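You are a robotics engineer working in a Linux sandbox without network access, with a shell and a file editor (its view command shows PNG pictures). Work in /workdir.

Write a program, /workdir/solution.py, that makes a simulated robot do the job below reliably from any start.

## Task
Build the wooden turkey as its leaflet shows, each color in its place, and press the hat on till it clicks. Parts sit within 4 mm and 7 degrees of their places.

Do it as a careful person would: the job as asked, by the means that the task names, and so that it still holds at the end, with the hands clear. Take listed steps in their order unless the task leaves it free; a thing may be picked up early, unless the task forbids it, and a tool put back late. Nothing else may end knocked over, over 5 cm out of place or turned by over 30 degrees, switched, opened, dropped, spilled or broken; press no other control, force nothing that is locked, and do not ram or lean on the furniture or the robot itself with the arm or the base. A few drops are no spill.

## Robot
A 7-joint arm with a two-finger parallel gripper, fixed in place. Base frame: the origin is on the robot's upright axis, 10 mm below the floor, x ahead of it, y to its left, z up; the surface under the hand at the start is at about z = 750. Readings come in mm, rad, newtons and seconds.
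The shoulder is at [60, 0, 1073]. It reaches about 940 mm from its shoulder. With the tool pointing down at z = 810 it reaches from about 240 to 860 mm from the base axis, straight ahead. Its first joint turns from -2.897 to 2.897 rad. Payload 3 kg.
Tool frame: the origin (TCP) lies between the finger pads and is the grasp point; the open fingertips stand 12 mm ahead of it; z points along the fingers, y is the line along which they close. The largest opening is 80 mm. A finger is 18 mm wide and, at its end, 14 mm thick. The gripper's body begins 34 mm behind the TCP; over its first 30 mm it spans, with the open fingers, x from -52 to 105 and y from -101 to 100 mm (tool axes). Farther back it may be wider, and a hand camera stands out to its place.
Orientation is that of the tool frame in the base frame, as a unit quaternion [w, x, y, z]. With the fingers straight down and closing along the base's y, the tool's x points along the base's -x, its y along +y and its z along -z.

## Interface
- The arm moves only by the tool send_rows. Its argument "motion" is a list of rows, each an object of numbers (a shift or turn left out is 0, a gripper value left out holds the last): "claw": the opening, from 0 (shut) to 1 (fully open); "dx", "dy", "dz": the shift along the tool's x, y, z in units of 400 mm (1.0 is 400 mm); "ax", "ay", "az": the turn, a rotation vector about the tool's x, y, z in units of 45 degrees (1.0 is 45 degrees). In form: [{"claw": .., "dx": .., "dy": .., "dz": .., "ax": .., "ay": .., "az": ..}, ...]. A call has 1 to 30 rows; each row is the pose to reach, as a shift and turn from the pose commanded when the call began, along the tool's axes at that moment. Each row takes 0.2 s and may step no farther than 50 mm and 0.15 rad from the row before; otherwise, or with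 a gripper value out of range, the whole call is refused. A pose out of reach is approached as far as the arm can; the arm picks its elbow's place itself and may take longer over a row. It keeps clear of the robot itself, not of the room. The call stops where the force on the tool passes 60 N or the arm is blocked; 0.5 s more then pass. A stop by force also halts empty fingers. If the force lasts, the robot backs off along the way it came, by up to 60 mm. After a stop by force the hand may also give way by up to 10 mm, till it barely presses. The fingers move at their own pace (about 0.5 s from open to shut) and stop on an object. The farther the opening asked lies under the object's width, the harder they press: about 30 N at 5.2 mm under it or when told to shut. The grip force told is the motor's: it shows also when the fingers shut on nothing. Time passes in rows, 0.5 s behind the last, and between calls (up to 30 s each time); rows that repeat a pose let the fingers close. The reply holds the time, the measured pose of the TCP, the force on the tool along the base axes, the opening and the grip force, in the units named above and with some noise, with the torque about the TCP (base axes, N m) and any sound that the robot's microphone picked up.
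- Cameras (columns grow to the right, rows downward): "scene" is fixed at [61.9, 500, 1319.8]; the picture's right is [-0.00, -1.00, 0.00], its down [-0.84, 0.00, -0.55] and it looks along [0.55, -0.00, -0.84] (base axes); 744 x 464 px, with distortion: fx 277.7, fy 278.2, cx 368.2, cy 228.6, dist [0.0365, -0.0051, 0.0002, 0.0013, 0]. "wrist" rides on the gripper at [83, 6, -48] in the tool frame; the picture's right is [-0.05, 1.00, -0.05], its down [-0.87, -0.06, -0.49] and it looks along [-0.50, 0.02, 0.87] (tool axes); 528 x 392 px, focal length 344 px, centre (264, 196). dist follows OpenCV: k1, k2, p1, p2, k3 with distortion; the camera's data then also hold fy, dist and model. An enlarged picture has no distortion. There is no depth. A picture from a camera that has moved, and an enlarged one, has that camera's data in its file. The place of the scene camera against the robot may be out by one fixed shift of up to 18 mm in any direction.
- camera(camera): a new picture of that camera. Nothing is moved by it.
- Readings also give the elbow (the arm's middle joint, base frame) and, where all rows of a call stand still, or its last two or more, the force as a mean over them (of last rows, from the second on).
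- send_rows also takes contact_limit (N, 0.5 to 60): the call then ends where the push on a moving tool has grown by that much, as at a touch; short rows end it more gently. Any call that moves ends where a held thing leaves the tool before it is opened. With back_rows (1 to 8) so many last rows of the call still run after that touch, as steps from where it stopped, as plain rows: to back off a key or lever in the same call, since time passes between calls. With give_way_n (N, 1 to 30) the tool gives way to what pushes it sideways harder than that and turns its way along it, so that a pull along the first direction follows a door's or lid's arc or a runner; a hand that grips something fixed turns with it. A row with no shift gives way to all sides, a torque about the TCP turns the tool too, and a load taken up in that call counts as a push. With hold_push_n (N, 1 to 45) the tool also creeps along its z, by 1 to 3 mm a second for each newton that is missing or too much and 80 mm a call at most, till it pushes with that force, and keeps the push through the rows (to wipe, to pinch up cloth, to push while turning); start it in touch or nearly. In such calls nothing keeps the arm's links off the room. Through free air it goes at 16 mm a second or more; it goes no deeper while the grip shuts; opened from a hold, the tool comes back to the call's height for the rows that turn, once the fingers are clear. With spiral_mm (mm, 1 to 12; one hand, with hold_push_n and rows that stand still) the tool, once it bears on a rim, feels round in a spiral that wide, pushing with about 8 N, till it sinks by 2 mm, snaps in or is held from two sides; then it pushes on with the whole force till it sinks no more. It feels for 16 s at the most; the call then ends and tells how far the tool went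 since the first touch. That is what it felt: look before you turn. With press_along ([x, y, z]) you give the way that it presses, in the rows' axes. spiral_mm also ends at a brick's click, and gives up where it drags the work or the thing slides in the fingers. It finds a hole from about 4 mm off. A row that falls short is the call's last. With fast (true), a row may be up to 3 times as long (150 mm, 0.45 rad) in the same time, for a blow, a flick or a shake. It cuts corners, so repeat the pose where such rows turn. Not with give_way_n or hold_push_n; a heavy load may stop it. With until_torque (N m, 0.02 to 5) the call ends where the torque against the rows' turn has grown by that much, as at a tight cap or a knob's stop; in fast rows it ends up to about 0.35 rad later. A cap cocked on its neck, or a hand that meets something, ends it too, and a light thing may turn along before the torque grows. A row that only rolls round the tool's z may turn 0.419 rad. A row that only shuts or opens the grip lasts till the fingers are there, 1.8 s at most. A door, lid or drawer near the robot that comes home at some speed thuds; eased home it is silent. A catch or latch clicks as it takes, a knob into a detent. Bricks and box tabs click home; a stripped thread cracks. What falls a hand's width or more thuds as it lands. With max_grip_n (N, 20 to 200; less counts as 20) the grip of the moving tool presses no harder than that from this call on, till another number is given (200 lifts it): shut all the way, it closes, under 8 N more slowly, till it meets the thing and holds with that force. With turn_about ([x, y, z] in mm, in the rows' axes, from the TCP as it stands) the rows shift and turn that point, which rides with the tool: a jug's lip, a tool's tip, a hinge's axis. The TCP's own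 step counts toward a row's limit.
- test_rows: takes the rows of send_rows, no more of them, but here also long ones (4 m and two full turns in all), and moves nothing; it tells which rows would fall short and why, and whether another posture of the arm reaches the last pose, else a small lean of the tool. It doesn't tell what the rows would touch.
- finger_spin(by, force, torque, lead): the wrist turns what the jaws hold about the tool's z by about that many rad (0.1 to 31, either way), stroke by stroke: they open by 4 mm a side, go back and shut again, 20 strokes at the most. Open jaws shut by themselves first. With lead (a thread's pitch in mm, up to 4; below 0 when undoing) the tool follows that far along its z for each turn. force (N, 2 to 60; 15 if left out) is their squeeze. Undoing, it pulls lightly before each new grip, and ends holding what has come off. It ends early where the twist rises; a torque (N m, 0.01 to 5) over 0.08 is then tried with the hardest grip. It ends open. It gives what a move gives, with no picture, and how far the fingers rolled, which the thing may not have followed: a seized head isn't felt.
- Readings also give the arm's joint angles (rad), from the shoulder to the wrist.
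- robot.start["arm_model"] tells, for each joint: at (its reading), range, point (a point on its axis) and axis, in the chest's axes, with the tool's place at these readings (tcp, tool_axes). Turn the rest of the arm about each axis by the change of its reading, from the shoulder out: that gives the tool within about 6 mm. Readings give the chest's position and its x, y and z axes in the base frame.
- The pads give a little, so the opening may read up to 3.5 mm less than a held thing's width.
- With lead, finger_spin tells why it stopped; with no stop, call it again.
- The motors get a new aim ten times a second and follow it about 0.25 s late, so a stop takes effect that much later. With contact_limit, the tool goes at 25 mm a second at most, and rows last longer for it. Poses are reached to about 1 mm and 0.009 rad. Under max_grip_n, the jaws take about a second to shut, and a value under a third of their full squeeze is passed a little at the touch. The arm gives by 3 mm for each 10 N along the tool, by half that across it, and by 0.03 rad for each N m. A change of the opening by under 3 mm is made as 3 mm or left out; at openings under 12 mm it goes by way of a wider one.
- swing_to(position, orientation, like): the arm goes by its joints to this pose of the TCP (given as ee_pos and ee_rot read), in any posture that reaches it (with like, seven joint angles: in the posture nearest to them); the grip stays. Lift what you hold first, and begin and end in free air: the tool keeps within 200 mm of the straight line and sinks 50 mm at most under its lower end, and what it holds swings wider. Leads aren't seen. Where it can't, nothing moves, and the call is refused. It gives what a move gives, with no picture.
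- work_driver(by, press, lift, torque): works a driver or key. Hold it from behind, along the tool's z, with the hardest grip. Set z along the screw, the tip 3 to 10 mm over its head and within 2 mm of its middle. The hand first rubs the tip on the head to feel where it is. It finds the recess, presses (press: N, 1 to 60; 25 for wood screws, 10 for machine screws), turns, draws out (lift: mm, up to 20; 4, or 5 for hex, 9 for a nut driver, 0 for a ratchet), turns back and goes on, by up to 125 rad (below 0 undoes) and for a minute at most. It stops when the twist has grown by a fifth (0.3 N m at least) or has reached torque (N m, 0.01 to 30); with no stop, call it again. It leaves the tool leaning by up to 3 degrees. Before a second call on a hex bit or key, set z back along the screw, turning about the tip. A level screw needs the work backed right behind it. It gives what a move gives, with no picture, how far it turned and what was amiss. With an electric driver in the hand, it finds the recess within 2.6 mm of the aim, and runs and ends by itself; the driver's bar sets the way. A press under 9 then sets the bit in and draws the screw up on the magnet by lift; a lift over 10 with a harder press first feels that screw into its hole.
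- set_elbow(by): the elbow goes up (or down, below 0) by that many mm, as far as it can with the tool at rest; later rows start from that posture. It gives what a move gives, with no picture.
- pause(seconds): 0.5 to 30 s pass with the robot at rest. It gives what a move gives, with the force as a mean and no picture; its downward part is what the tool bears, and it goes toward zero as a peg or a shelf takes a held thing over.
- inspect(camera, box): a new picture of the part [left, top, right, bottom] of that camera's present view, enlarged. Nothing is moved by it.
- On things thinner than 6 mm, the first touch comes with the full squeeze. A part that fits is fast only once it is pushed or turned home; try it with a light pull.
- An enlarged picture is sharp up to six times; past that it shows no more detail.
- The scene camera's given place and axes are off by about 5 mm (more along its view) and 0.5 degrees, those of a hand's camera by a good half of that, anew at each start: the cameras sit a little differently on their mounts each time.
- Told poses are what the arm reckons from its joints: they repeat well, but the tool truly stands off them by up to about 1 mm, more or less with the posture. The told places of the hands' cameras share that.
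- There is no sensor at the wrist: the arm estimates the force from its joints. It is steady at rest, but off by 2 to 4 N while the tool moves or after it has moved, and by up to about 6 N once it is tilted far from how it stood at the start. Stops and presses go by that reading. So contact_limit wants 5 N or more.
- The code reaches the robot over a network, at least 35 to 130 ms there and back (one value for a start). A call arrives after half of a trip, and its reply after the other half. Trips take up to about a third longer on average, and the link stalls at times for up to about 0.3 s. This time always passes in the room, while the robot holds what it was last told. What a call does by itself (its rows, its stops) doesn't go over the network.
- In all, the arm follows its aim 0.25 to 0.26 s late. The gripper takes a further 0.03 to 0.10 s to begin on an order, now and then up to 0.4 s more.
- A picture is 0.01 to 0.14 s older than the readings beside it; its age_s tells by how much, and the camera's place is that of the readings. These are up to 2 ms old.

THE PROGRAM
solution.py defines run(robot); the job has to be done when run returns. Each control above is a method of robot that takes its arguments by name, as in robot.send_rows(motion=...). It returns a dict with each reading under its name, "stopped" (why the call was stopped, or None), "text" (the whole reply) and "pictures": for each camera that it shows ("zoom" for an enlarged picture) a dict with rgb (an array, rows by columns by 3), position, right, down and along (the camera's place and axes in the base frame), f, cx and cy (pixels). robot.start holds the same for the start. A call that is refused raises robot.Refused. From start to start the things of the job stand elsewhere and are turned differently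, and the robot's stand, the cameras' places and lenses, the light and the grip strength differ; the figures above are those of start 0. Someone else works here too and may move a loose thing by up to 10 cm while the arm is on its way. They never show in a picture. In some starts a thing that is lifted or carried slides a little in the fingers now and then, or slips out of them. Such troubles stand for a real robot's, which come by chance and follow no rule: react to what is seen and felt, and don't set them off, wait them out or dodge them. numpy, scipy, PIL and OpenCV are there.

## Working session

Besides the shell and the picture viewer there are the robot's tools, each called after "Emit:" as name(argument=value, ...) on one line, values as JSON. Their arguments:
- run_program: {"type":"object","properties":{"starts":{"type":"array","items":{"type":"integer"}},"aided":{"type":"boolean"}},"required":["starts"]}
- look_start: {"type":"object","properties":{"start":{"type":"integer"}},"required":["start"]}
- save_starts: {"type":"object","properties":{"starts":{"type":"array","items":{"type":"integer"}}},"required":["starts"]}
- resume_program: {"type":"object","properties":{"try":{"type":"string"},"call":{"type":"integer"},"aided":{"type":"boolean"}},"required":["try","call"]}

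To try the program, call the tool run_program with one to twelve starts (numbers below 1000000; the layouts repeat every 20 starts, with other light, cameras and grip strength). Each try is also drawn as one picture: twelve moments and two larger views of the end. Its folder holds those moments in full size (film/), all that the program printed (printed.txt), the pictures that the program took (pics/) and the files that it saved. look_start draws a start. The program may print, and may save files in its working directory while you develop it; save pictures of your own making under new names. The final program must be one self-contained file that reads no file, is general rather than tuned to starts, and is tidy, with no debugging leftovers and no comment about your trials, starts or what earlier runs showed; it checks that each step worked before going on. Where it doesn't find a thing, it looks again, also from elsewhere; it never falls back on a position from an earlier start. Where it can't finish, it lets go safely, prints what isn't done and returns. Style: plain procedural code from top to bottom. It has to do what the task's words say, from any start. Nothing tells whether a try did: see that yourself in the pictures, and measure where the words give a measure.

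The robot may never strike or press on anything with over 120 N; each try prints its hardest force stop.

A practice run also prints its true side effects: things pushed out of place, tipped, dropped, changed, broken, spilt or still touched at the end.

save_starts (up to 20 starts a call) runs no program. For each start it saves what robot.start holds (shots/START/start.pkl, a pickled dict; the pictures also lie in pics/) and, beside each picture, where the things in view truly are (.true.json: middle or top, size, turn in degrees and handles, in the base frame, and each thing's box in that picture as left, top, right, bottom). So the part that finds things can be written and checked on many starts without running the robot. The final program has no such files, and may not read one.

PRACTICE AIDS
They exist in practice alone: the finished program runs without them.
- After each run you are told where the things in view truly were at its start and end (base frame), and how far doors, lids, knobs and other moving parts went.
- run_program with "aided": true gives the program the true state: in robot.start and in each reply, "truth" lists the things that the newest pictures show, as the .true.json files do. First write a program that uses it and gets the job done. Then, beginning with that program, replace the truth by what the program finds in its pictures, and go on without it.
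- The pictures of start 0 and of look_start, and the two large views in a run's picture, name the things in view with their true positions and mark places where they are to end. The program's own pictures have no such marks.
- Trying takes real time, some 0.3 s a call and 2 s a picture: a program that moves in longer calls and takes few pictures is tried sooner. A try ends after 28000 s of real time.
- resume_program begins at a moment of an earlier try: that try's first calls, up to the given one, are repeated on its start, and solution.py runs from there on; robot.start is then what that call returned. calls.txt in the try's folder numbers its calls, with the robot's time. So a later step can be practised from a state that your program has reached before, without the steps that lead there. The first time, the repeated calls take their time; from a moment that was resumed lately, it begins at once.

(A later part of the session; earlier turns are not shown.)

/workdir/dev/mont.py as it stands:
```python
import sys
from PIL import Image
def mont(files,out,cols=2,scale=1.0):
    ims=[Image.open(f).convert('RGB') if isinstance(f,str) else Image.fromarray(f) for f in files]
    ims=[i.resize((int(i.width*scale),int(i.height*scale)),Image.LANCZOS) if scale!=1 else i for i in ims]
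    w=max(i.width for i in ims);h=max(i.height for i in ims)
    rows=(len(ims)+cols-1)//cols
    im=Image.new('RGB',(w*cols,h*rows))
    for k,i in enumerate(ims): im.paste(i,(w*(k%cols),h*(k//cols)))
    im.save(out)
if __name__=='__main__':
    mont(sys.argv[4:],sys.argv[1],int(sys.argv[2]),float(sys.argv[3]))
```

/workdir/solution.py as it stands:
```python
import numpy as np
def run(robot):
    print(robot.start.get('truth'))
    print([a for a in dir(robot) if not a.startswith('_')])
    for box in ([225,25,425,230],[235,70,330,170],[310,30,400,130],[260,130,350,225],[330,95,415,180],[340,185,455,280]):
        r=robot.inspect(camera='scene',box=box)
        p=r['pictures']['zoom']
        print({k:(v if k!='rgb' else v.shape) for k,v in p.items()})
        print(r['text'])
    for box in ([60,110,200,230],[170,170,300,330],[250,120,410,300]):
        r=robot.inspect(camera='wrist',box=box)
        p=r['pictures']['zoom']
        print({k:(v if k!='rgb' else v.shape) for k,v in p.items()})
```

View /workdir/view/a.png

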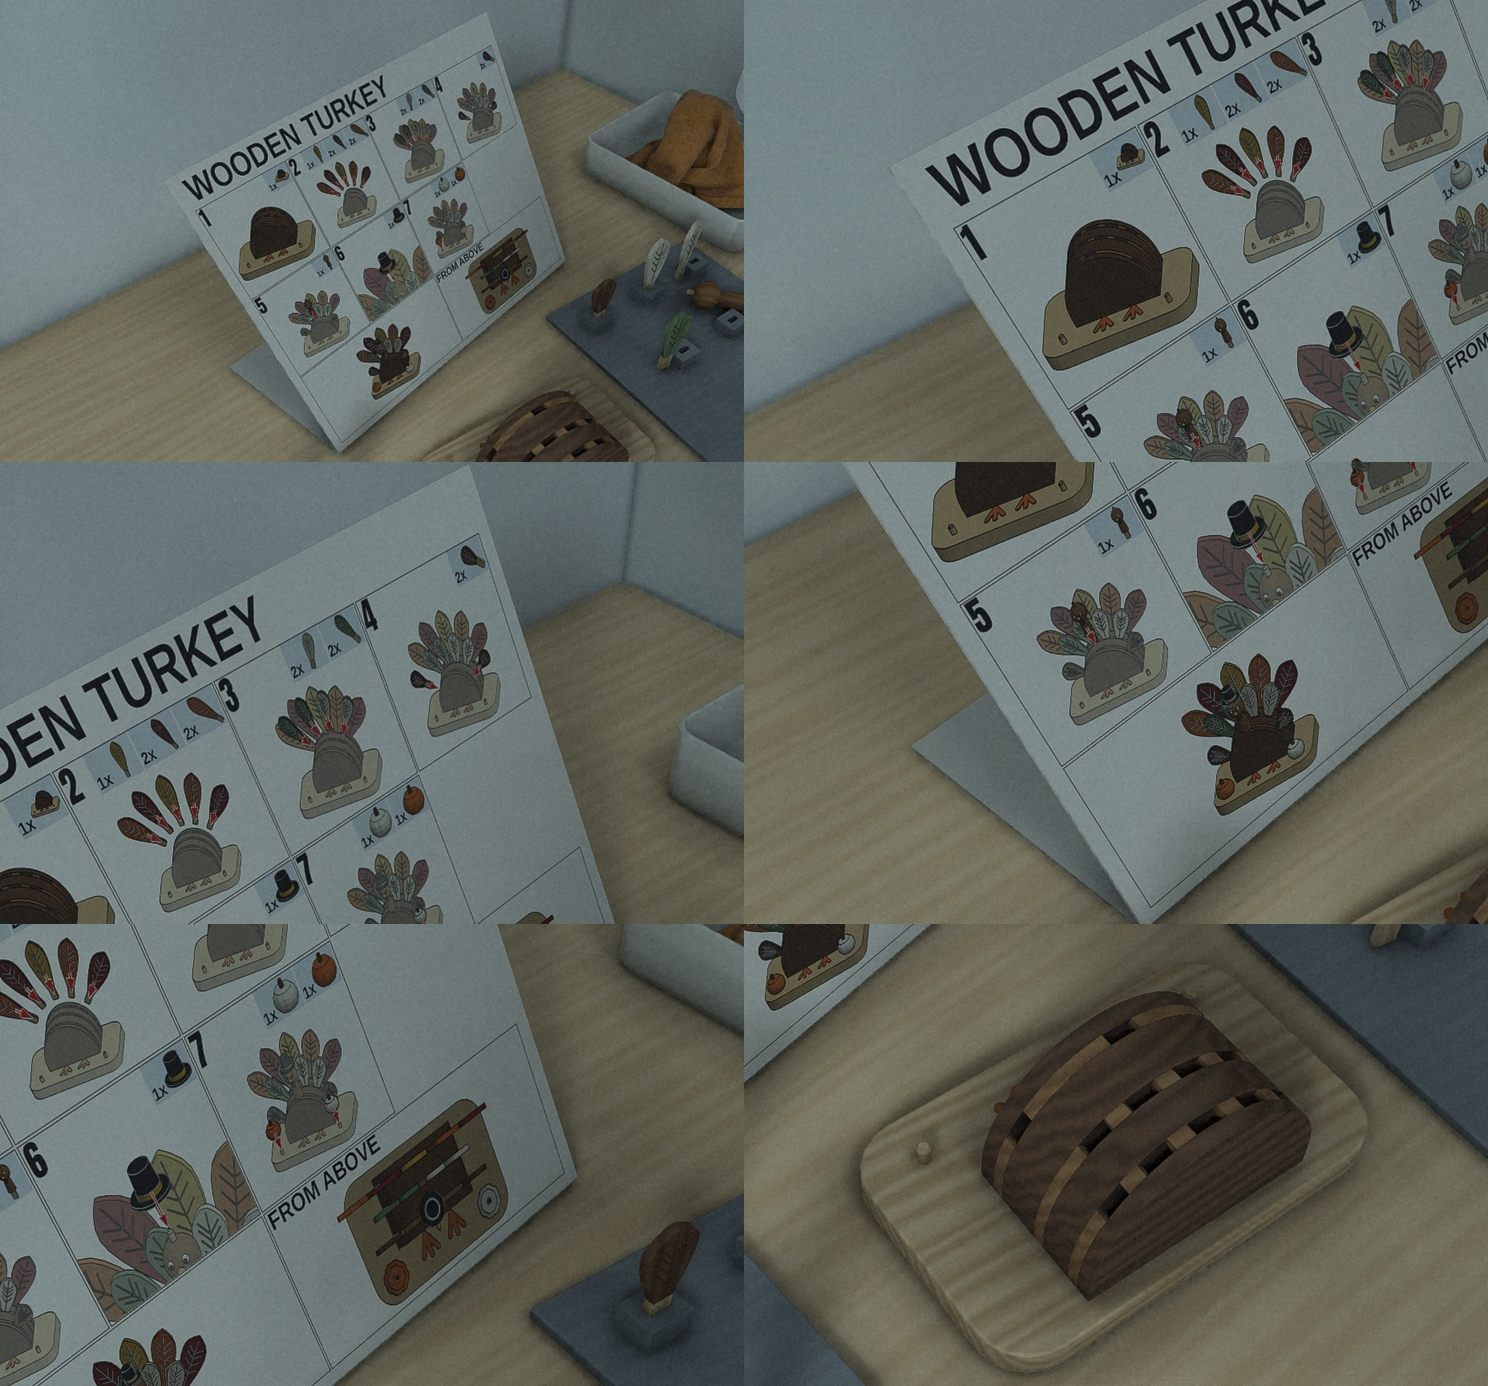

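View /workdir/view/b.png

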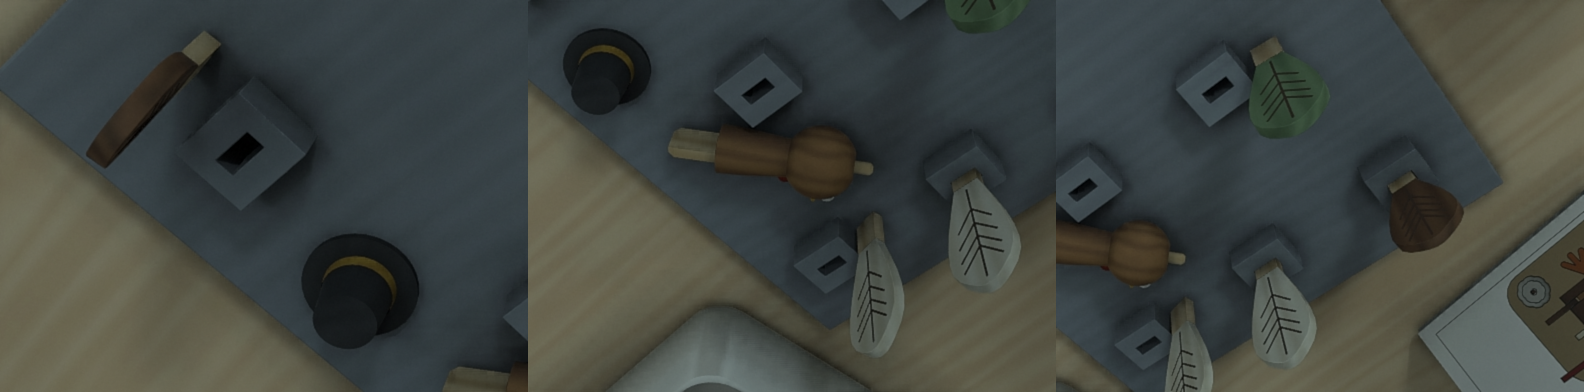

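View /workdir/runs/003_start0/film.png

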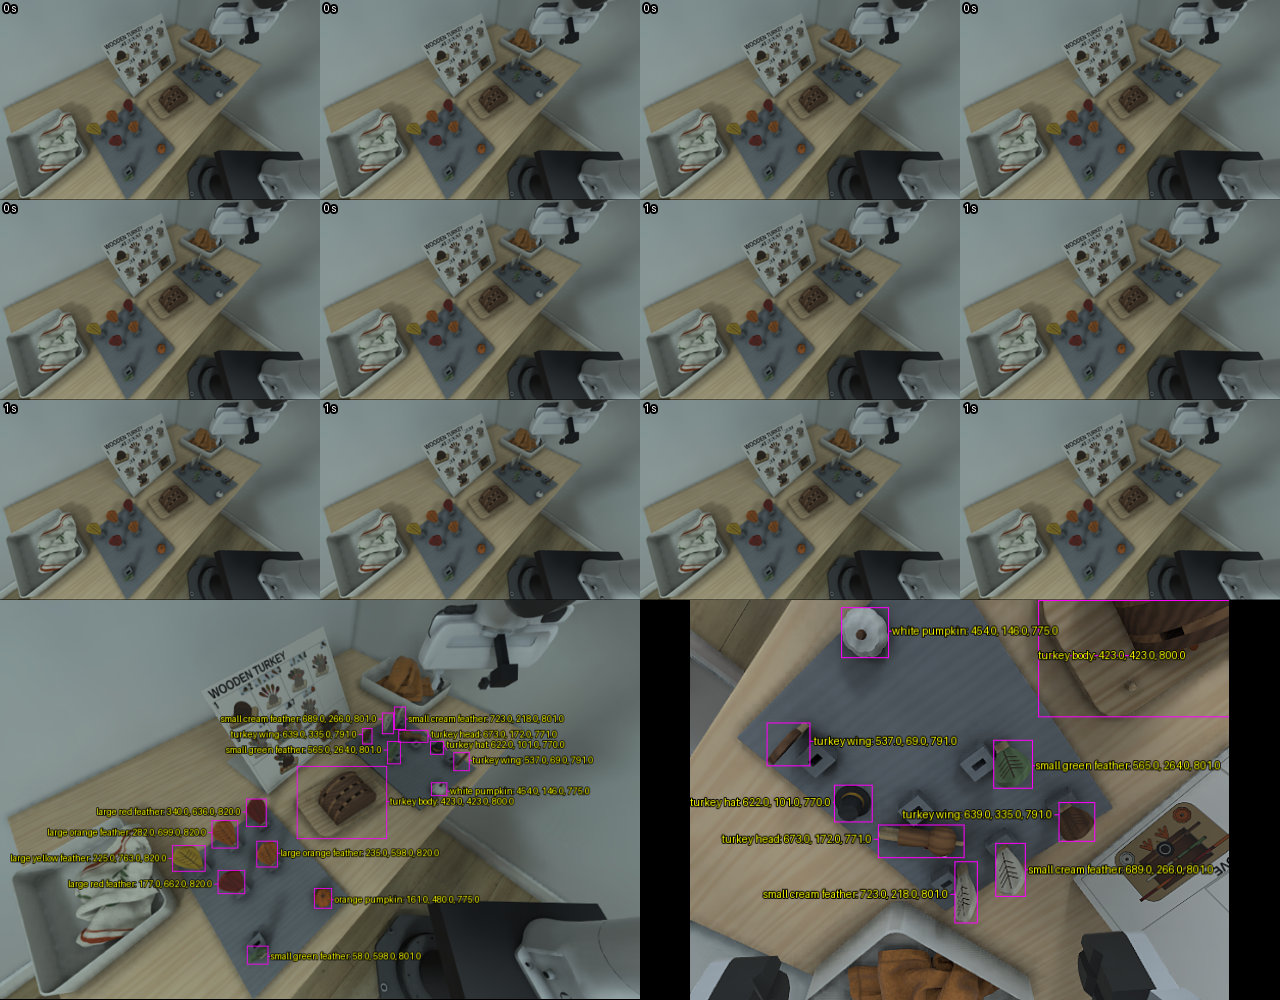

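```bash
cd /workdir && cat > dev/base.py <<'E'
import numpy as np, time, pickle
from scipy.spatial.transform import Rotation as Rot
def pose_of(r):
    q=r['ee_rot']; T=np.eye(4); T[:3,:3]=Rot.from_quat([q[1],q[2],q[3],q[0]]).as_matrix(); T[:3,3]=r['ee_pos']; return T
def mk(R,p):
    T=np.eye(4);T[:3,:3]=R;T[:3,3]=p;return T
def rv(v): return Rot.from_rotvec(np.array(v,float)).as_matrix()
def Rz(d): return rv([0,0,np.radians(d)])
def Ry(d): return rv([0,np.radians(d),0])
def Rx(d): return rv([np.radians(d),0,0])
DOWN=np.diag([-1.,1,-1])
S={}
def rows_to(A,B,claw=None,step=45,astep=0.14):
    D=np.linalg.inv(A)@B
    w=Rot.from_matrix(D[:3,:3]).as_rotvec()
    n=max(1,int(np.ceil(max(np.linalg.norm(D[:3,3])/step,np.linalg.norm(w)/astep))))
    out=[]
    for i in range(1,n+1):
        d=D[:3,3]*i/n/400; a=w*i/n/(np.pi/4)
        row=dict(dx=d[0],dy=d[1],dz=d[2],ax=a[0],ay=a[1],az=a[2])
        if claw is not None: row['claw']=claw
        out.append({k:float(v) for k,v in row.items()})
    return out
def go(robot,T,claw=None,step=45,**kw):
    if 'cmd' not in S: S['cmd']=pose_of(robot.start)
    t=time.time()
    r=robot.send_rows(motion=rows_to(S['cmd'],T,claw,step),**kw)
    S['cmd']=T.copy(); M=pose_of(r)
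    E=np.linalg.inv(T)@M
    print('go',np.round(M[:3,3]-T[:3,3],2),np.round(np.degrees(Rot.from_matrix(E[:3,:3]).as_rotvec()),2),r['stopped'],list(r['pictures']),r['wrist_force'],r['gripper_width'],'t',r['time'],round(time.time()-t,2))
    S['r']=r
    return r
def view(target,yaw,dist,pitch=0):
    R=Rz(yaw)@DOWN@Ry(pitch)
    c=np.array([83,6,-48.]);a=np.array([-.5,.02,.87]);a/=np.linalg.norm(a)
    return mk(R,np.array(target)-R@(c+a*dist))
def proj(p,X):
    d=np.array(X,float)-p['position']
    z=d@p['along']
    return np.stack([p['f']*(d@p['right'])/z+p['cx'],p.get('fy',p['f'])*(d@p['down'])/z+p['cy']],-1)
def zoom(robot,p,X,k,cam='wrist'):
    u=proj(p,X);h,w=p['rgb'].shape[:2]
    a=w/2/k;b=h/2/k
    x=np.clip(u[0],a,w-a);y=np.clip(u[1],b,h-b)
    return robot.inspect(camera=cam,box=[int(x-a),int(y-b),int(x+a),int(y+b)])['pictures']['zoom']
E
cat dev/base.py > solution.py; cat >> solution.py <<'E'
def run(robot):
    b=[t for t in robot.start['truth'] if t['name']=='turkey body'][0]
    c=np.array(b['centre']);c[2]+=15
    az=np.degrees(np.arctan2(c[1],c[0]))
    out=[]
    first=True
    for yaw,d,pitch in ((az,300,0),(az,260,25),(az+55,270,0),(az+110,270,0),(az+170,270,0),(az+170,260,20),(az+80,240,20),(az-10,270,-20),(az-60,270,0),(az-105,270,0)):
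        r=go(robot,view(c,yaw,d,pitch))
        if first: print(r['text']); print(list(r)); first=False
        print(r['joint angles'])
        r=robot.camera(camera='wrist');p=r['pictures']['wrist']
        z=zoom(robot,p,c+[0,0,10],2)
        out.append((pose_of(r),p,z,r['joint angles']))
    pickle.dump(out,open('body.pkl','wb'))
E
```

```text
(no output)
```

Emit:
run_program(starts=[11], aided=true)

```text
start 11: the program crashed; ended at 2 s after 3 calls; force stops 0; side effects: none; picture: runs/004_start11/film.png
truly, at the start (base frame, mm): turkey body middle [389.0, 383.0, 782.0], turned -86.0 degrees; large red feather middle [323.0, 655.0, 803.0], turned -41.0 degrees; large orange feather middle [259.0, 711.0, 803.0], turned -41.0 degrees; large yellow feather middle [224.0, 605.0, 803.0], turned -41.0 degrees; large red feather middle [159.0, 662.0, 803.0], turned -41.0 degrees; large orange feather middle [194.0, 767.0, 803.0], turned -41.0 degrees; small green feather middle [747.0, 248.0, 784.0], turned 136.0 degrees; small cream feather middle [649.0, 81.0, 784.0], turned -19.0 degrees; small green feather middle [584.0, 355.0, 784.0], turned 142.0 degrees; small cream feather middle [60.0, 575.0, 784.0], turned 125.0 degrees; turkey wing middle [683.0, 316.0, 774.0], turned 146.0 degrees; turkey wing middle [590.0, 255.0, 774.0], turned -34.0 degrees; turkey head middle [717.0, 238.0, 752.0], turned -169.0 degrees; orange pumpkin middle [160.0, 479.0, 758.0], turned -10.0 degrees; white pumpkin middle [533.0, 112.0, 758.0], turned -20.0 degrees; turkey hat middle [546.0, 215.0, 753.0], turned -5.0 degrees
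truly, at the end (base frame, mm): turkey body middle [389.0, 383.0, 782.0], turned -86.0 degrees; large red feather middle [323.0, 655.0, 803.0], turned -41.0 degrees; large orange feather middle [259.0, 711.0, 803.0], turned -41.0 degrees; large yellow feather middle [224.0, 605.0, 803.0], turned -41.0 degrees; large red feather middle [159.0, 662.0, 803.0], turned -41.0 degrees; large orange feather middle [194.0, 767.0, 803.0], turned -41.0 degrees; small green feather middle [747.0, 248.0, 784.0], turned 136.0 degrees; small green feather middle [584.0, 355.0, 784.0], turned 142.0 degrees; small cream feather middle [60.0, 575.0, 784.0], turned 125.0 degrees; turkey wing middle [683.0, 316.0, 774.0], turned 146.0 degrees; turkey wing middle [590.0, 255.0, 774.0], turned -34.0 degrees; turkey head middle [717.0, 238.0, 752.0], turned -169.0 degrees; orange pumpkin middle [160.0, 479.0, 758.0], turned -10.0 degrees; turkey hat middle [546.0, 215.0, 753.0], turned -5.0 degrees; small feather rack middle [620.0, 222.0, 744.0], turned -34.0 degrees; large feather rack middle [184.0, 625.0, 744.0], turned -41.0 degrees
go [ 0.05  0.06 -0.35] [ 0.02  0.26 -0.01] None [] [0.3, -0.8, 0.0] 80.0 t 2.1 0.94
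time: 2.1
ee_pos: [350.1, 327.9, 1008.7]
ee_rot: [-0.002, -0.379, 0.925, -0.001]
wrist_force: [0.3, -0.8, 0.0]
ft_torque: [-0.03, -0.06, 0.04]
gripper_width: 80.0
grasp_force: 0.0
joint angles: [1.019, -0.248, -0.173, 2.512, -0.054, 0.88, 0.108]
elbow: [73.1, -5.9, 1399.0]
joints allow a turn about the tool's z of: [2.094, -4.363]
chest position: [0.0, -0.1, 1073.0]
chest axes: [[1.0, -0.0001, 0.0], [0.0001, 1.0, -0.0001], [0.0, 0.0001, 1.0]]
['stopped', 'text', 'time', 'ee_pos', 'ee_rot', 'wrist_force', 'ft_torque', 'gripper_width', 'grasp_force', 'joint angles', 'elbow', "joints allow a turn about the tool's z of", 'chest position', 'chest axes', 'truth', 'pictures']
[1.019, -0.248, -0.173, 2.512, -0.054, 0.88, 0.108]
Traceback (most recent call last):
  File "solution.py", line 58, in run
    out.append((pose_of(r),p,z,r['joint angles']))
                ~~~~~~~^^^
  File "solution.py", line 4, in pose_of
    q=r['ee_rot']; T=np.eye(4); T[:3,:3]=Rot.from_quat([q[1],q[2],q[3],q[0]]).as_matrix(); T[:3,3]=r['ee_pos']; return T
      ~^^^^^^^^^^
KeyError: 'ee_rot'
```

```bash
cd /workdir && sed -i "s/r=robot.camera(camera='wrist');p=r\['pictures'\]\['wrist'\]/t=time.time();q=robot.camera(camera='wrist');p=q['pictures']['wrist'];print(list(q),time.time()-t)/" solution.py
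```

```text
(no output)
```

Emit:
run_program(starts=[11], aided=true)

```text
start 11: the program ran to its end; ended at 23 s after 30 calls; force stops 0; side effects: none; picture: runs/005_start11/film.png
truly, at the start (base frame, mm): turkey body middle [389.0, 383.0, 782.0], turned -86.0 degrees; large red feather middle [323.0, 655.0, 803.0], turned -41.0 degrees; large orange feather middle [259.0, 711.0, 803.0], turned -41.0 degrees; large yellow feather middle [224.0, 605.0, 803.0], turned -41.0 degrees; large red feather middle [159.0, 662.0, 803.0], turned -41.0 degrees; large orange feather middle [194.0, 767.0, 803.0], turned -41.0 degrees; small green feather middle [747.0, 248.0, 784.0], turned 136.0 degrees; small cream feather middle [649.0, 81.0, 784.0], turned -19.0 degrees; small green feather middle [584.0, 355.0, 784.0], turned 142.0 degrees; small cream feather middle [60.0, 575.0, 784.0], turned 125.0 degrees; turkey wing middle [683.0, 316.0, 774.0], turned 146.0 degrees; turkey wing middle [590.0, 255.0, 774.0], turned -34.0 degrees; turkey head middle [717.0, 238.0, 752.0], turned -169.0 degrees; orange pumpkin middle [160.0, 479.0, 758.0], turned -10.0 degrees; white pumpkin middle [533.0, 112.0, 758.0], turned -20.0 degrees; turkey hat middle [546.0, 215.0, 753.0], turned -5.0 degrees
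truly, at the end (base frame, mm): turkey body middle [389.0, 383.0, 782.0], turned -86.0 degrees; large red feather middle [323.0, 655.0, 803.0], turned -41.0 degrees; large orange feather middle [259.0, 711.0, 803.0], turned -41.0 degrees; large yellow feather middle [224.0, 605.0, 803.0], turned -41.0 degrees; large red feather middle [159.0, 662.0, 803.0], turned -41.0 degrees; large orange feather middle [194.0, 767.0, 803.0], turned -41.0 degrees; small cream feather middle [649.0, 81.0, 784.0], turned -19.0 degrees; small green feather middle [584.0, 355.0, 784.0], turned 142.0 degrees; small cream feather middle [60.0, 575.0, 784.0], turned 125.0 degrees; turkey wing middle [683.0, 316.0, 774.0], turned 146.0 degrees; turkey wing middle [590.0, 255.0, 774.0], turned -34.0 degrees; orange pumpkin middle [160.0, 479.0, 758.0], turned -10.0 degrees; white pumpkin middle [533.0, 112.0, 758.0], turned -20.0 degrees; turkey hat middle [546.0, 215.0, 753.0], turned -5.0 degrees; large feather rack middle [184.0, 625.0, 744.0], turned -41.0 degrees; turkey leaflet middle [615.0, 671.0, 865.0], turned -40.0 degrees
04]
gripper_width: 80.0
grasp_force: 0.0
joint angles: [1.019, -0.248, -0.173, 2.512, -0.054, 0.88, 0.108]
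elbow: [73.1, -5.9, 1399.0]
joints allow a turn about the tool's z of: [2.094, -4.363]
chest position: [0.0, -0.1, 1073.0]
chest axes: [[1.0, -0.0001, 0.0], [0.0001, 1.0, -0.0001], [0.0, 0.0001, 1.0]]
['stopped', 'text', 'time', 'ee_pos', 'ee_rot', 'wrist_force', 'ft_torque', 'gripper_width', 'grasp_force', 'joint angles', 'elbow', "joints allow a turn about the tool's z of", 'chest position', 'chest axes', 'truth', 'pictures']
[1.019, -0.248, -0.173, 2.512, -0.054, 0.88, 0.108]
['stopped', 'text', 'taken', 'truth', 'pictures'] 0.3615288734436035
go [-0.11  0.46  0.68] [ 0.05  0.22 -0.11] None [] [0.4, -2.1, -0.2] 80.0 t 3.8 0.65
[1.047, 0.337, -0.243, 1.826, 0.089, 1.429, -0.012]
['stopped', 'text', 'taken', 'truth', 'pictures'] 0.3368210792541504
go [-0.87 -0.09  0.35] [ 0.09 -0.07 -0.42] None [] [1.7, -1.1, -0.3] 80.0 t 6.2 0.98
[0.983, -0.077, -0.216, 2.403, -0.024, 0.812, -0.96]
['stopped', 'text', 'taken', 'truth', 'pictures'] 0.4916727542877197
go [0.2  0.45 0.45] [ 0.04 -0.36 -0.15] None [] [0.5, -2.2, -0.1] 80.0 t 8.4 0.9
[0.965, 0.063, -0.194, 2.234, 0.021, 0.848, -1.943]
['stopped', 'text', 'taken', 'truth', 'pictures'] 0.31130027770996094
go [0.33 0.21 0.35] [-0.08 -0.14  0.  ] None [] [1.6, -1.4, 0.1] 80.0 t 10.8 0.95
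[0.934, 0.134, -0.077, 2.138, 0.012, 0.873, -2.897]
['stopped', 'text', 'taken', 'truth', 'pictures'] 0.34760546684265137
go [-0.3  0.   0.2] [0.06 0.18 0.31] None [] [1.2, -1.8, 1.0] 80.0 t 12.2 0.55
[0.925, -0.136, -0.04, 2.606, -0.298, 0.349, -2.594]
['stopped', 'text', 'taken', 'truth', 'pictures'] 0.48522186279296875
go [-0.52  0.2   0.1 ] [-0.16 -0.01 -0.05] None [] [0.4, -1.3, 0.6] 80.0 t 15.4 1.38
[0.963, 0.136, 0.023, 2.189, -0.391, 0.991, -0.944]
['stopped', 'text', 'taken', 'truth', 'pictures'] 0.3469679355621338
go [0.22 0.22 0.49] [-0.05 -0.04 -0.06] None [] [0.7, -0.2, 0.3] 80.0 t 18.9 1.41
[0.756, -0.37, 0.164, 2.922, -0.187, 0.257, 0.485]
['stopped', 'text', 'taken', 'truth', 'pictures'] 0.49054384231567383
go [-0.72  0.55  0.55] [ 0.23 -0.03  0.18] None [] [0.9, -1.4, 0.9] 80.0 t 21.2 0.97
[0.663, -0.099, 0.288, 2.424, 0.035, 0.817, 1.197]
['stopped', 'text', 'taken', 'truth', 'pictures'] 0.336759090423584
go [-0.39  0.11  0.55] [ 0.26 -0.02  0.22] None [] [0.4, -1.0, -0.4] 80.0 t 23.2 0.8
[0.641, 0.016, 0.323, 2.293, -0.005, 0.836, 2.026]
['stopped', 'text', 'taken', 'truth', 'pictures'] 0.3155679702758789
```

```bash
cd /workdir && ls runs/005_start11; python3 -c "
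import pickle,sys
sys.path.insert(0,'dev')
from mont import mont
o=pickle.load(open('runs/005_start11/body.pkl','rb'))
mont([x[2]['rgb'] for x in o]+[o[0][1]['rgb'],o[4][1]['rgb']],'view/a.png',3)
"
```

```text
body.pkl
calls.txt
film
film.png
pics
printed.txt
solution.py
```

View /workdir/view/a.png

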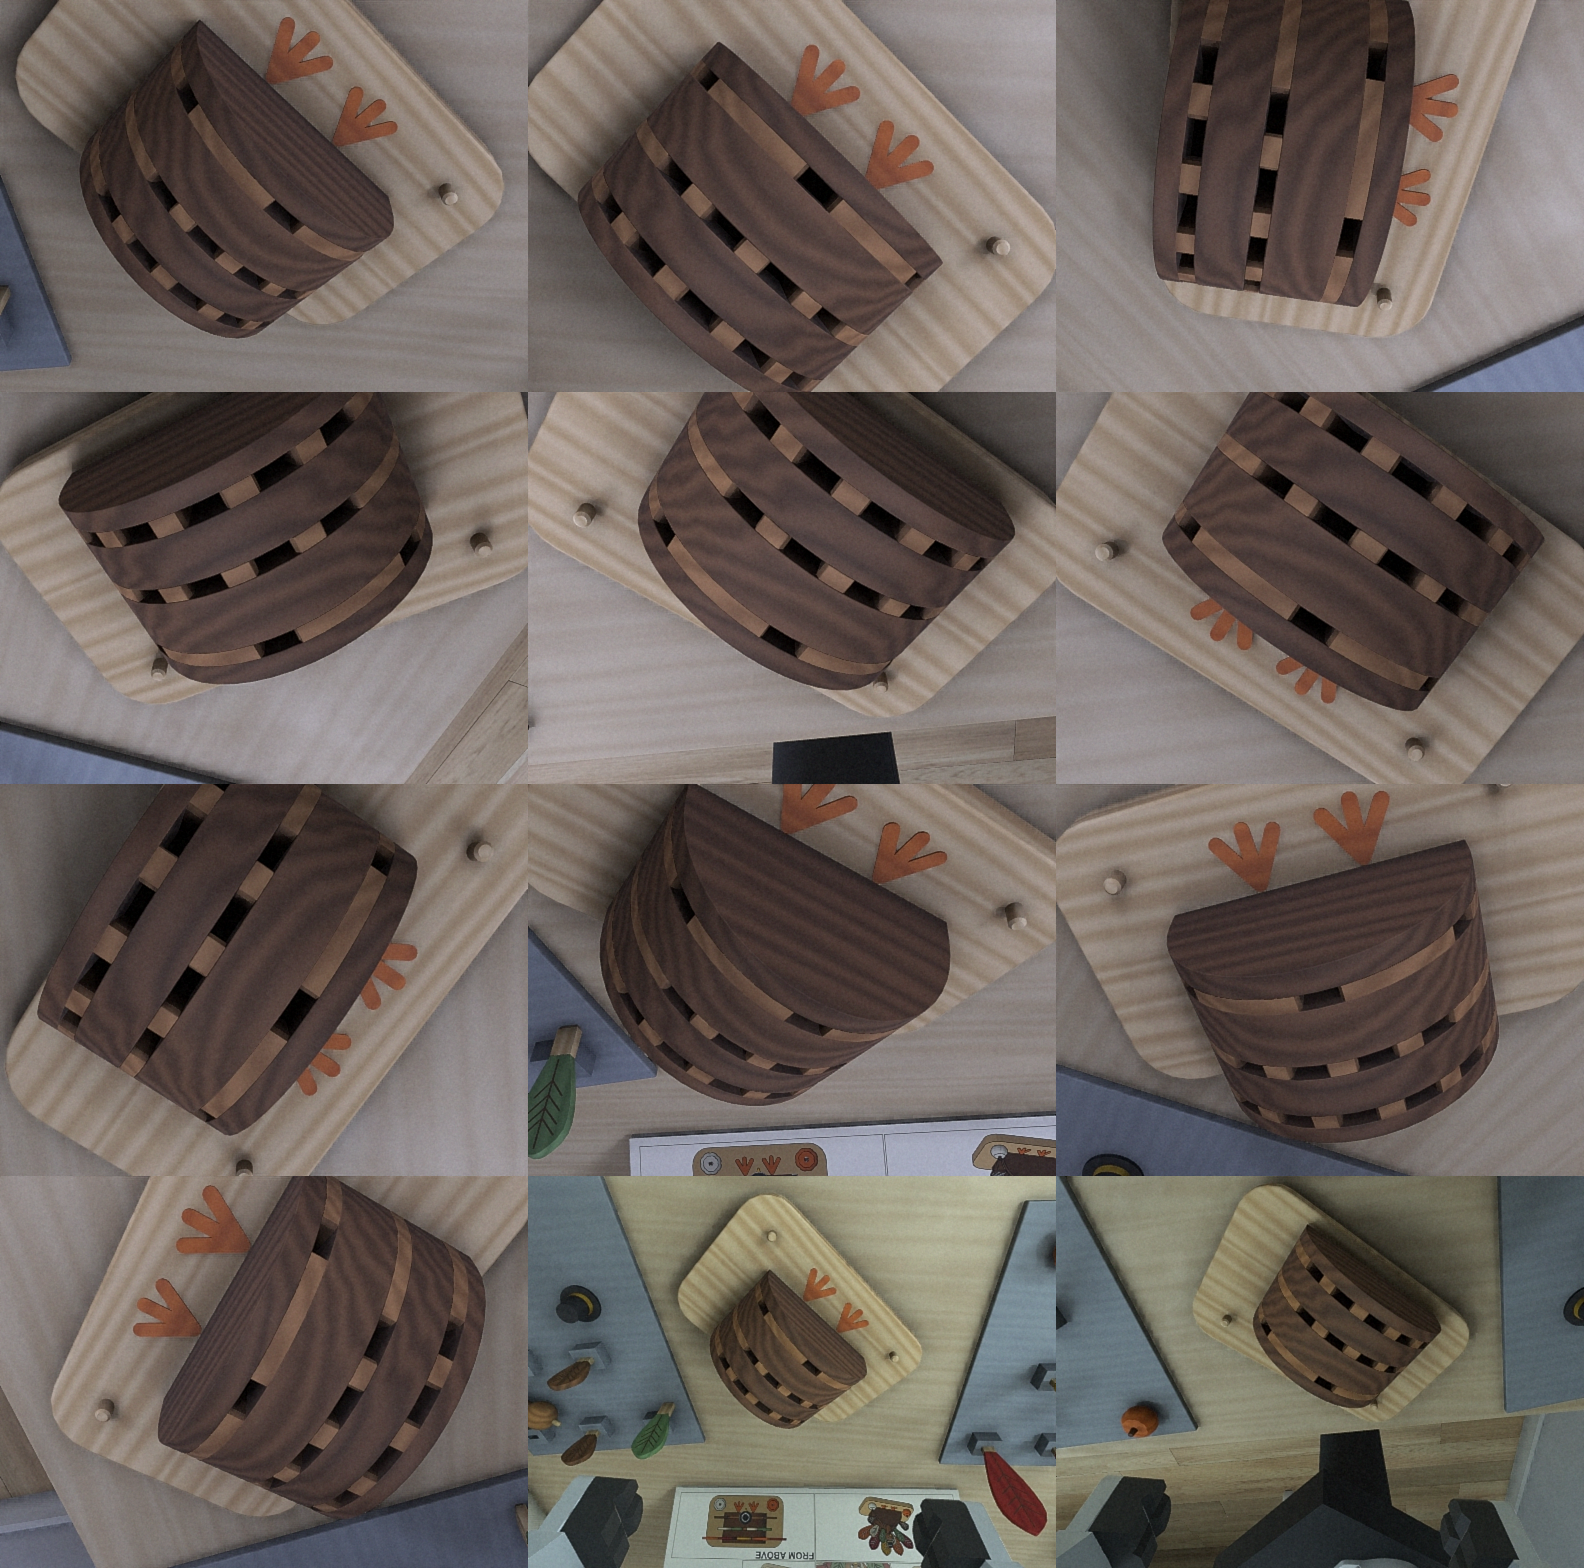

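```bash
cd /workdir && cat > dev/unwrap.py <<'E'
import sys; sys.path.insert(0,'dev')
from base import *
from mont import mont
import cv2
o=pickle.load(open('runs/005_start11/body.pkl','rb'))
s=0.98
B=mk(Rz(-86),[389,383,732.0])
ims=[]
for i in (1,5,6,2):
    p=o[i][2]
    th,y=np.meshgrid(np.radians(np.arange(-90,90,0.25)),np.arange(70,-50,-0.25))
    X=np.stack([60*np.sin(th),y,42+60*np.cos(th)],-1)*s
    u=proj(p,X@B[:3,:3].T+B[:3,3]).astype(np.float32)
    im=cv2.remap(p['rgb'],u[...,0],u[...,1],cv2.INTER_LINEAR)
    im=np.clip(im*1.6,0,255).astype(np.uint8)
    for a in range(0,720,40): im[::4,a]=255
    for a in range(0,480,40): im[a,::4]=255
    ims.append(im)
mont(ims,'view/a.png',2)
for k in range(20):
    d=pickle.load(open(f'shots/{k}/start.pkl','rb'));T=pose_of(d);p=d['pictures']['wrist']
    R=T[:3,:3]
    print(k,np.round(R.T@(p['position']-T[:3,3])),np.round(R.T@p['along'],2),np.round(R.T@p['right'],2),p['f'],p['cx'],p['cy'],p['rgb'].shape,p.get('dist'),d['pictures']['scene']['f'],d['pictures']['scene']['rgb'].shape,d['chest position'],d['ee_rot'])
E
python3 dev/unwrap.py
```

```text
0 [ 82.   5. -48.] [-0.49  0.02  0.87] [-0.05  1.   -0.05] 344.2 264.0 196.0 (392, 528, 3) None 277.7 (464, 744, 3) [-0.1, -0.0, 1073.0] [0.001, -0.002, 1.0, 0.0]
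1 [ 93.   6. -54.] [-0.49 -0.04  0.87] [-0.07  1.    0.01] 312.2 264.0 196.0 (392, 528, 3) None 365.1 (464, 744, 3) [-0.1, -0.0, 1073.0] [-0.001, 0.0, 1.0, -0.001]
2 [ 82.   2. -50.] [-0.63 -0.06  0.78] [-0.02  1.    0.06] 353.5 264.0 196.0 (392, 528, 3) None 385.2 (464, 744, 3) [0.1, 0.1, 1072.9] [0.0, -0.001, 1.0, 0.0]
3 [ 90.  -1. -53.] [-0.53 -0.06  0.85] [-0.04  1.    0.05] 311.7 264.0 196.0 (392, 528, 3) None 337.9 (464, 744, 3) [0.0, 0.2, 1072.8] [0.0, 0.0, 1.0, 0.0]
4 [ 83.   0. -49.] [-0.5   0.02  0.87] [-0.07  1.   -0.06] 314.4 264.0 196.0 (392, 528, 3) None 391.6 (464, 744, 3) [-0.0, -0.1, 1072.8] [0.0, 0.0, 1.0, 0.0]
5 [ 84.  -4. -48.] [-0.6  -0.01  0.8 ] [-0.04  1.   -0.02] 337.4 264.0 196.0 (392, 528, 3) None 321.4 (464, 744, 3) [0.0, -0.0, 1073.1] [0.0, 0.0, 1.0, 0.0]
6 [ 89.   5. -52.] [-0.63 -0.04  0.77] [0.01 1.   0.06] 285.7 264.0 196.0 (392, 528, 3) None 250.4 (464, 744, 3) [-0.1, -0.1, 1073.1] [0.0, 0.0, 1.0, 0.0]
7 [ 91.   0. -50.] [-0.53  0.05  0.85] [-0.01  1.   -0.06] 319.4 264.0 196.0 (392, 528, 3) None 290.2 (464, 744, 3) [-0.0, 0.1, 1073.0] [0.001, 0.0, 1.0, 0.0]
8 [ 91.   4. -50.] [-0.6 -0.   0.8] [0.01 1.   0.01] 286.4 264.0 196.0 (392, 528, 3) None 286.2 (464, 744, 3) [0.0, 0.1, 1073.0] [0.001, -0.001, 1.0, 0.0]
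9 [ 85.  -0. -52.] [-0.61  0.04  0.79] [-0.04  1.   -0.09] 343.4 264.0 196.0 (392, 528, 3) None 301.3 (464, 744, 3) [-0.1, -0.1, 1072.9] [0.0, 0.0, 1.0, -0.001]
10 [ 92.   3. -52.] [-0.56 -0.05  0.82] [-0.    1.    0.06] 342.0 264.0 196.0 (392, 528, 3) None 304.2 (464, 744, 3) [-0.1, -0.2, 1072.8] [-0.001, 0.0, 1.0, 0.0]
11 [ 83.   3. -49.] [-0.55  0.    0.83] [0.06 1.   0.03] 332.4 264.0 196.0 (392, 528, 3) None 238.3 (464, 744, 3) [0.0, -0.1, 1073.0] [0.0, 0.0, 1.0, 0.0]
12 [ 83.   5. -51.] [-0.51 -0.01  0.86] [0.   1.   0.01] 285.6 264.0 196.0 (392, 528, 3) None 302.7 (464, 744, 3) [0.1, -0.0, 1073.0] [0.0, -0.001, 1.0, 0.0]
13 [ 86.   4. -50.] [-0.57  0.    0.82] [0.08 1.   0.06] 285.7 264.0 196.0 (392, 528, 3) None 326.7 (464, 744, 3) [0.1, -0.1, 1073.0] [0.0, 0.0, 1.0, 0.0]
14 [ 90.  -3. -50.] [-0.63 -0.07  0.77] [-0.03  1.    0.06] 338.8 264.0 196.0 (392, 528, 3) None 321.4 (464, 744, 3) [-0.1, -0.1, 1073.1] [0.0, 0.0, 1.0, -0.001]
15 [ 89.   4. -53.] [-0.59  0.07  0.81] [ 0.03  1.   -0.06] 308.2 264.0 196.0 (392, 528, 3) None 299.9 (464, 744, 3) [-0.1, -0.1, 1073.0] [-0.001, 0.0, 1.0, 0.0]
16 [ 85.  -4. -52.] [-0.55 -0.04  0.83] [-0.08  1.   -0.01] 296.0 264.0 196.0 (392, 528, 3) None 397.8 (464, 744, 3) [-0.0, 0.0, 1073.1] [0.0, 0.001, 1.0, 0.0]
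17 [ 90.   4. -50.] [-0.51 -0.05  0.86] [-0.1   0.99 -0.01] 304.8 264.0 196.0 (392, 528, 3) None 299.6 (464, 744, 3) [0.0, 0.0, 1073.1] [0.0, 0.001, 1.0, 0.0]
18 [ 91.  -4. -51.] [-0.54 -0.05  0.84] [-0.06  1.    0.01] 313.5 264.0 196.0 (392, 528, 3) None 310.6 (464, 744, 3) [0.0, 0.2, 1073.1] [0.0, 0.0, 1.0, 0.0]
19 [ 85.   0. -52.] [-0.54  0.07  0.84] [ 0.06  1.   -0.04] 284.5 264.0 196.0 (392, 528, 3) None 284.4 (464, 744, 3) [0.2, 0.2, 1073.1] [0.0, 0.0, 1.0, 0.0]
```

View /workdir/view/a.png

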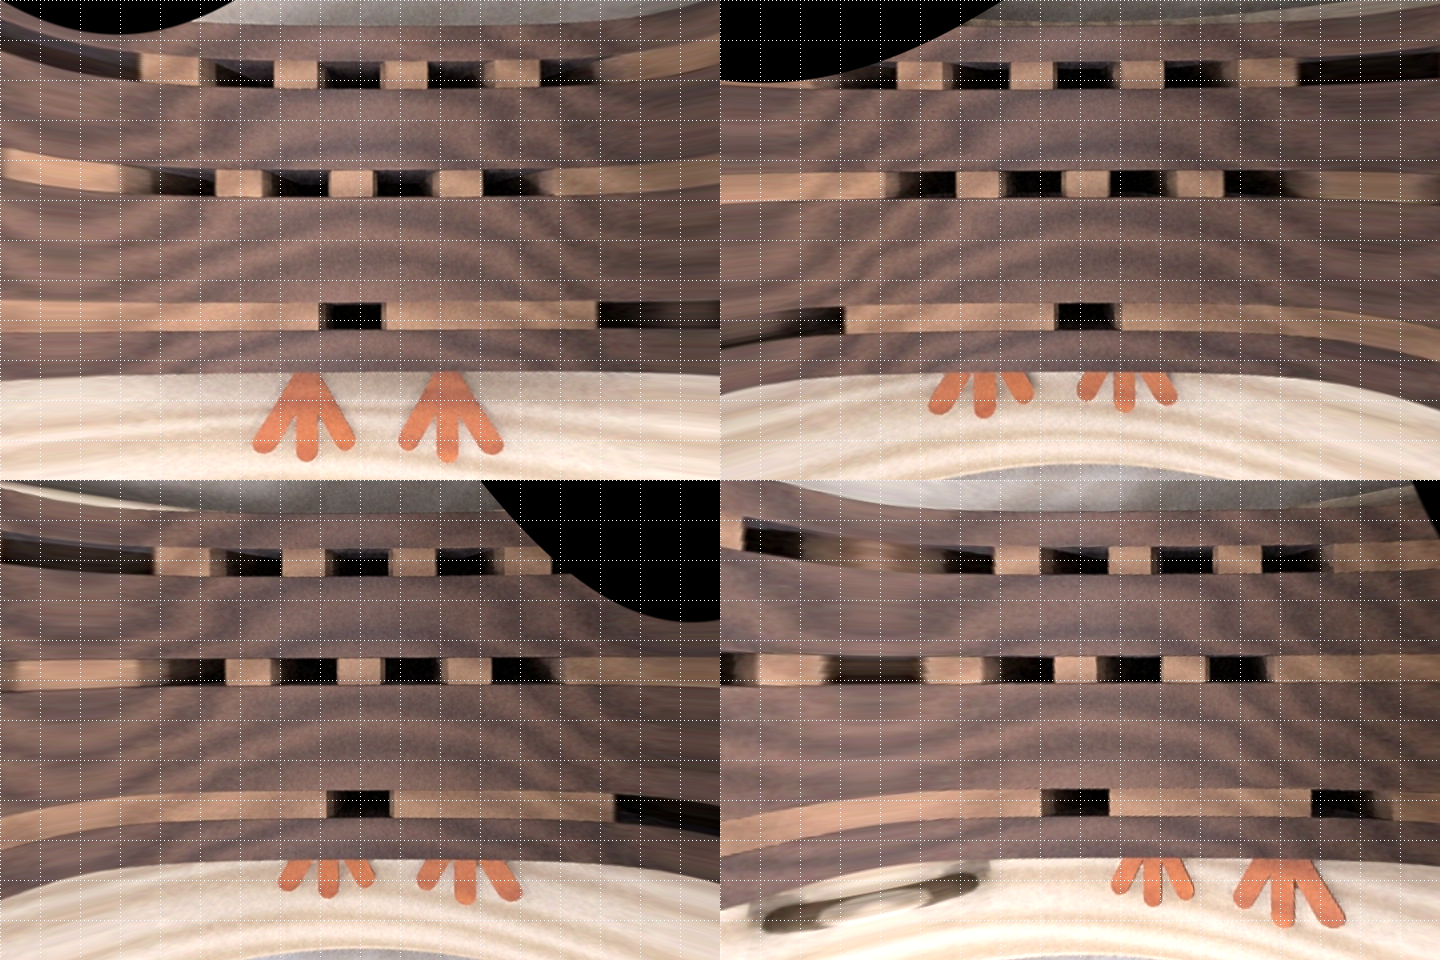

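```bash
cd /workdir && cat >> dev/base.py <<'E'
def setcam(robot):
    T=pose_of(robot.start);p=robot.start['pictures']['wrist']
    S['c']=T[:3,:3].T@(p['position']-T[:3,3]);S['a']=T[:3,:3].T@p['along']
def view(target,yaw,dist,slant=30):
    c=S['c'];a=S['a']
    R=Rz(yaw)@DOWN@Ry(np.degrees(np.arctan2(-a[0],a[2]))-slant)
    return mk(R,np.array(target)-R@(c+a*dist))
def czoom(robot,k):
    a=264/k;b=196/k
    return robot.inspect(camera='wrist',box=[int(264-a),int(196-b),int(264+a),int(196+b)])['pictures']['zoom']
E
cat dev/base.py > solution.py; cat >> solution.py <<'E'
def run(robot):
    setcam(robot)
    tr=robot.start['truth']
    out=[]
    def shot(name,c,yaw,d,sl,ks):
        r=go(robot,view(c,yaw,d,sl))
        for k in ks: out.append((name,pose_of(r),czoom(robot,k),r['joint angles']))
    def up():
        T=S['cmd'].copy();T[2,3]=max(T[2,3],1050);go(robot,T)
    b=tr[0];c=np.array(b['centre'])+[0,0,40]
    az=np.degrees(np.arctan2(c[1],c[0]))
    for yaw,sl in ((az,0),(az,35),(az+60,35),(az+120,35),(az+180,25),(az+90,0),(az-50,35),(az-105,35)):
        shot('body',c,yaw,230,sl,(1.5,2.5,6))
    up()
    for i in (3,6,8,9,10,11,12,13,14,15):
        t=tr[i];c=np.array(t['centre']);az=np.degrees(np.arctan2(c[1],c[0]))
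        if i<12:
            y=(t['yaw']+90-az+90)%180-90+az
            vs=((y,55),(y+40,40),(y-40,40),(y,0));k=2.8 if i==3 else 4
        else: vs=((az,55),(az+80,40),(az-60,40),(az,0));k=4 if i==12 else 6
        T=view(c,vs[0][0],270,vs[0][1]);T[2,3]=1050;go(robot,T)
        for yaw,sl in vs: shot(i,c,yaw,290,sl,(k,))
        up()
    sc=robot.start['pictures']['scene']
    P=sc['position']+sc['along']*420+[-60,0,60]
    for yaw in (-110,-58,-13,32,77,122):
        r=go(robot,mk(Rz(yaw)@DOWN,P),claw=1 if yaw<0 else .2)
        out.append(('hand',pose_of(r),zoom(robot,sc,P+[0,0,90],1.5,'scene'),r['joint angles']))
    pickle.dump((tr,out),open('tour.pkl','wb'))
E
sed -i "s/^    print('go'/    if r['stopped'] or np.linalg.norm(M[:3,3]-T[:3,3])>3: print('go'/" solution.py dev/base.py
```

```text
(no output)
```

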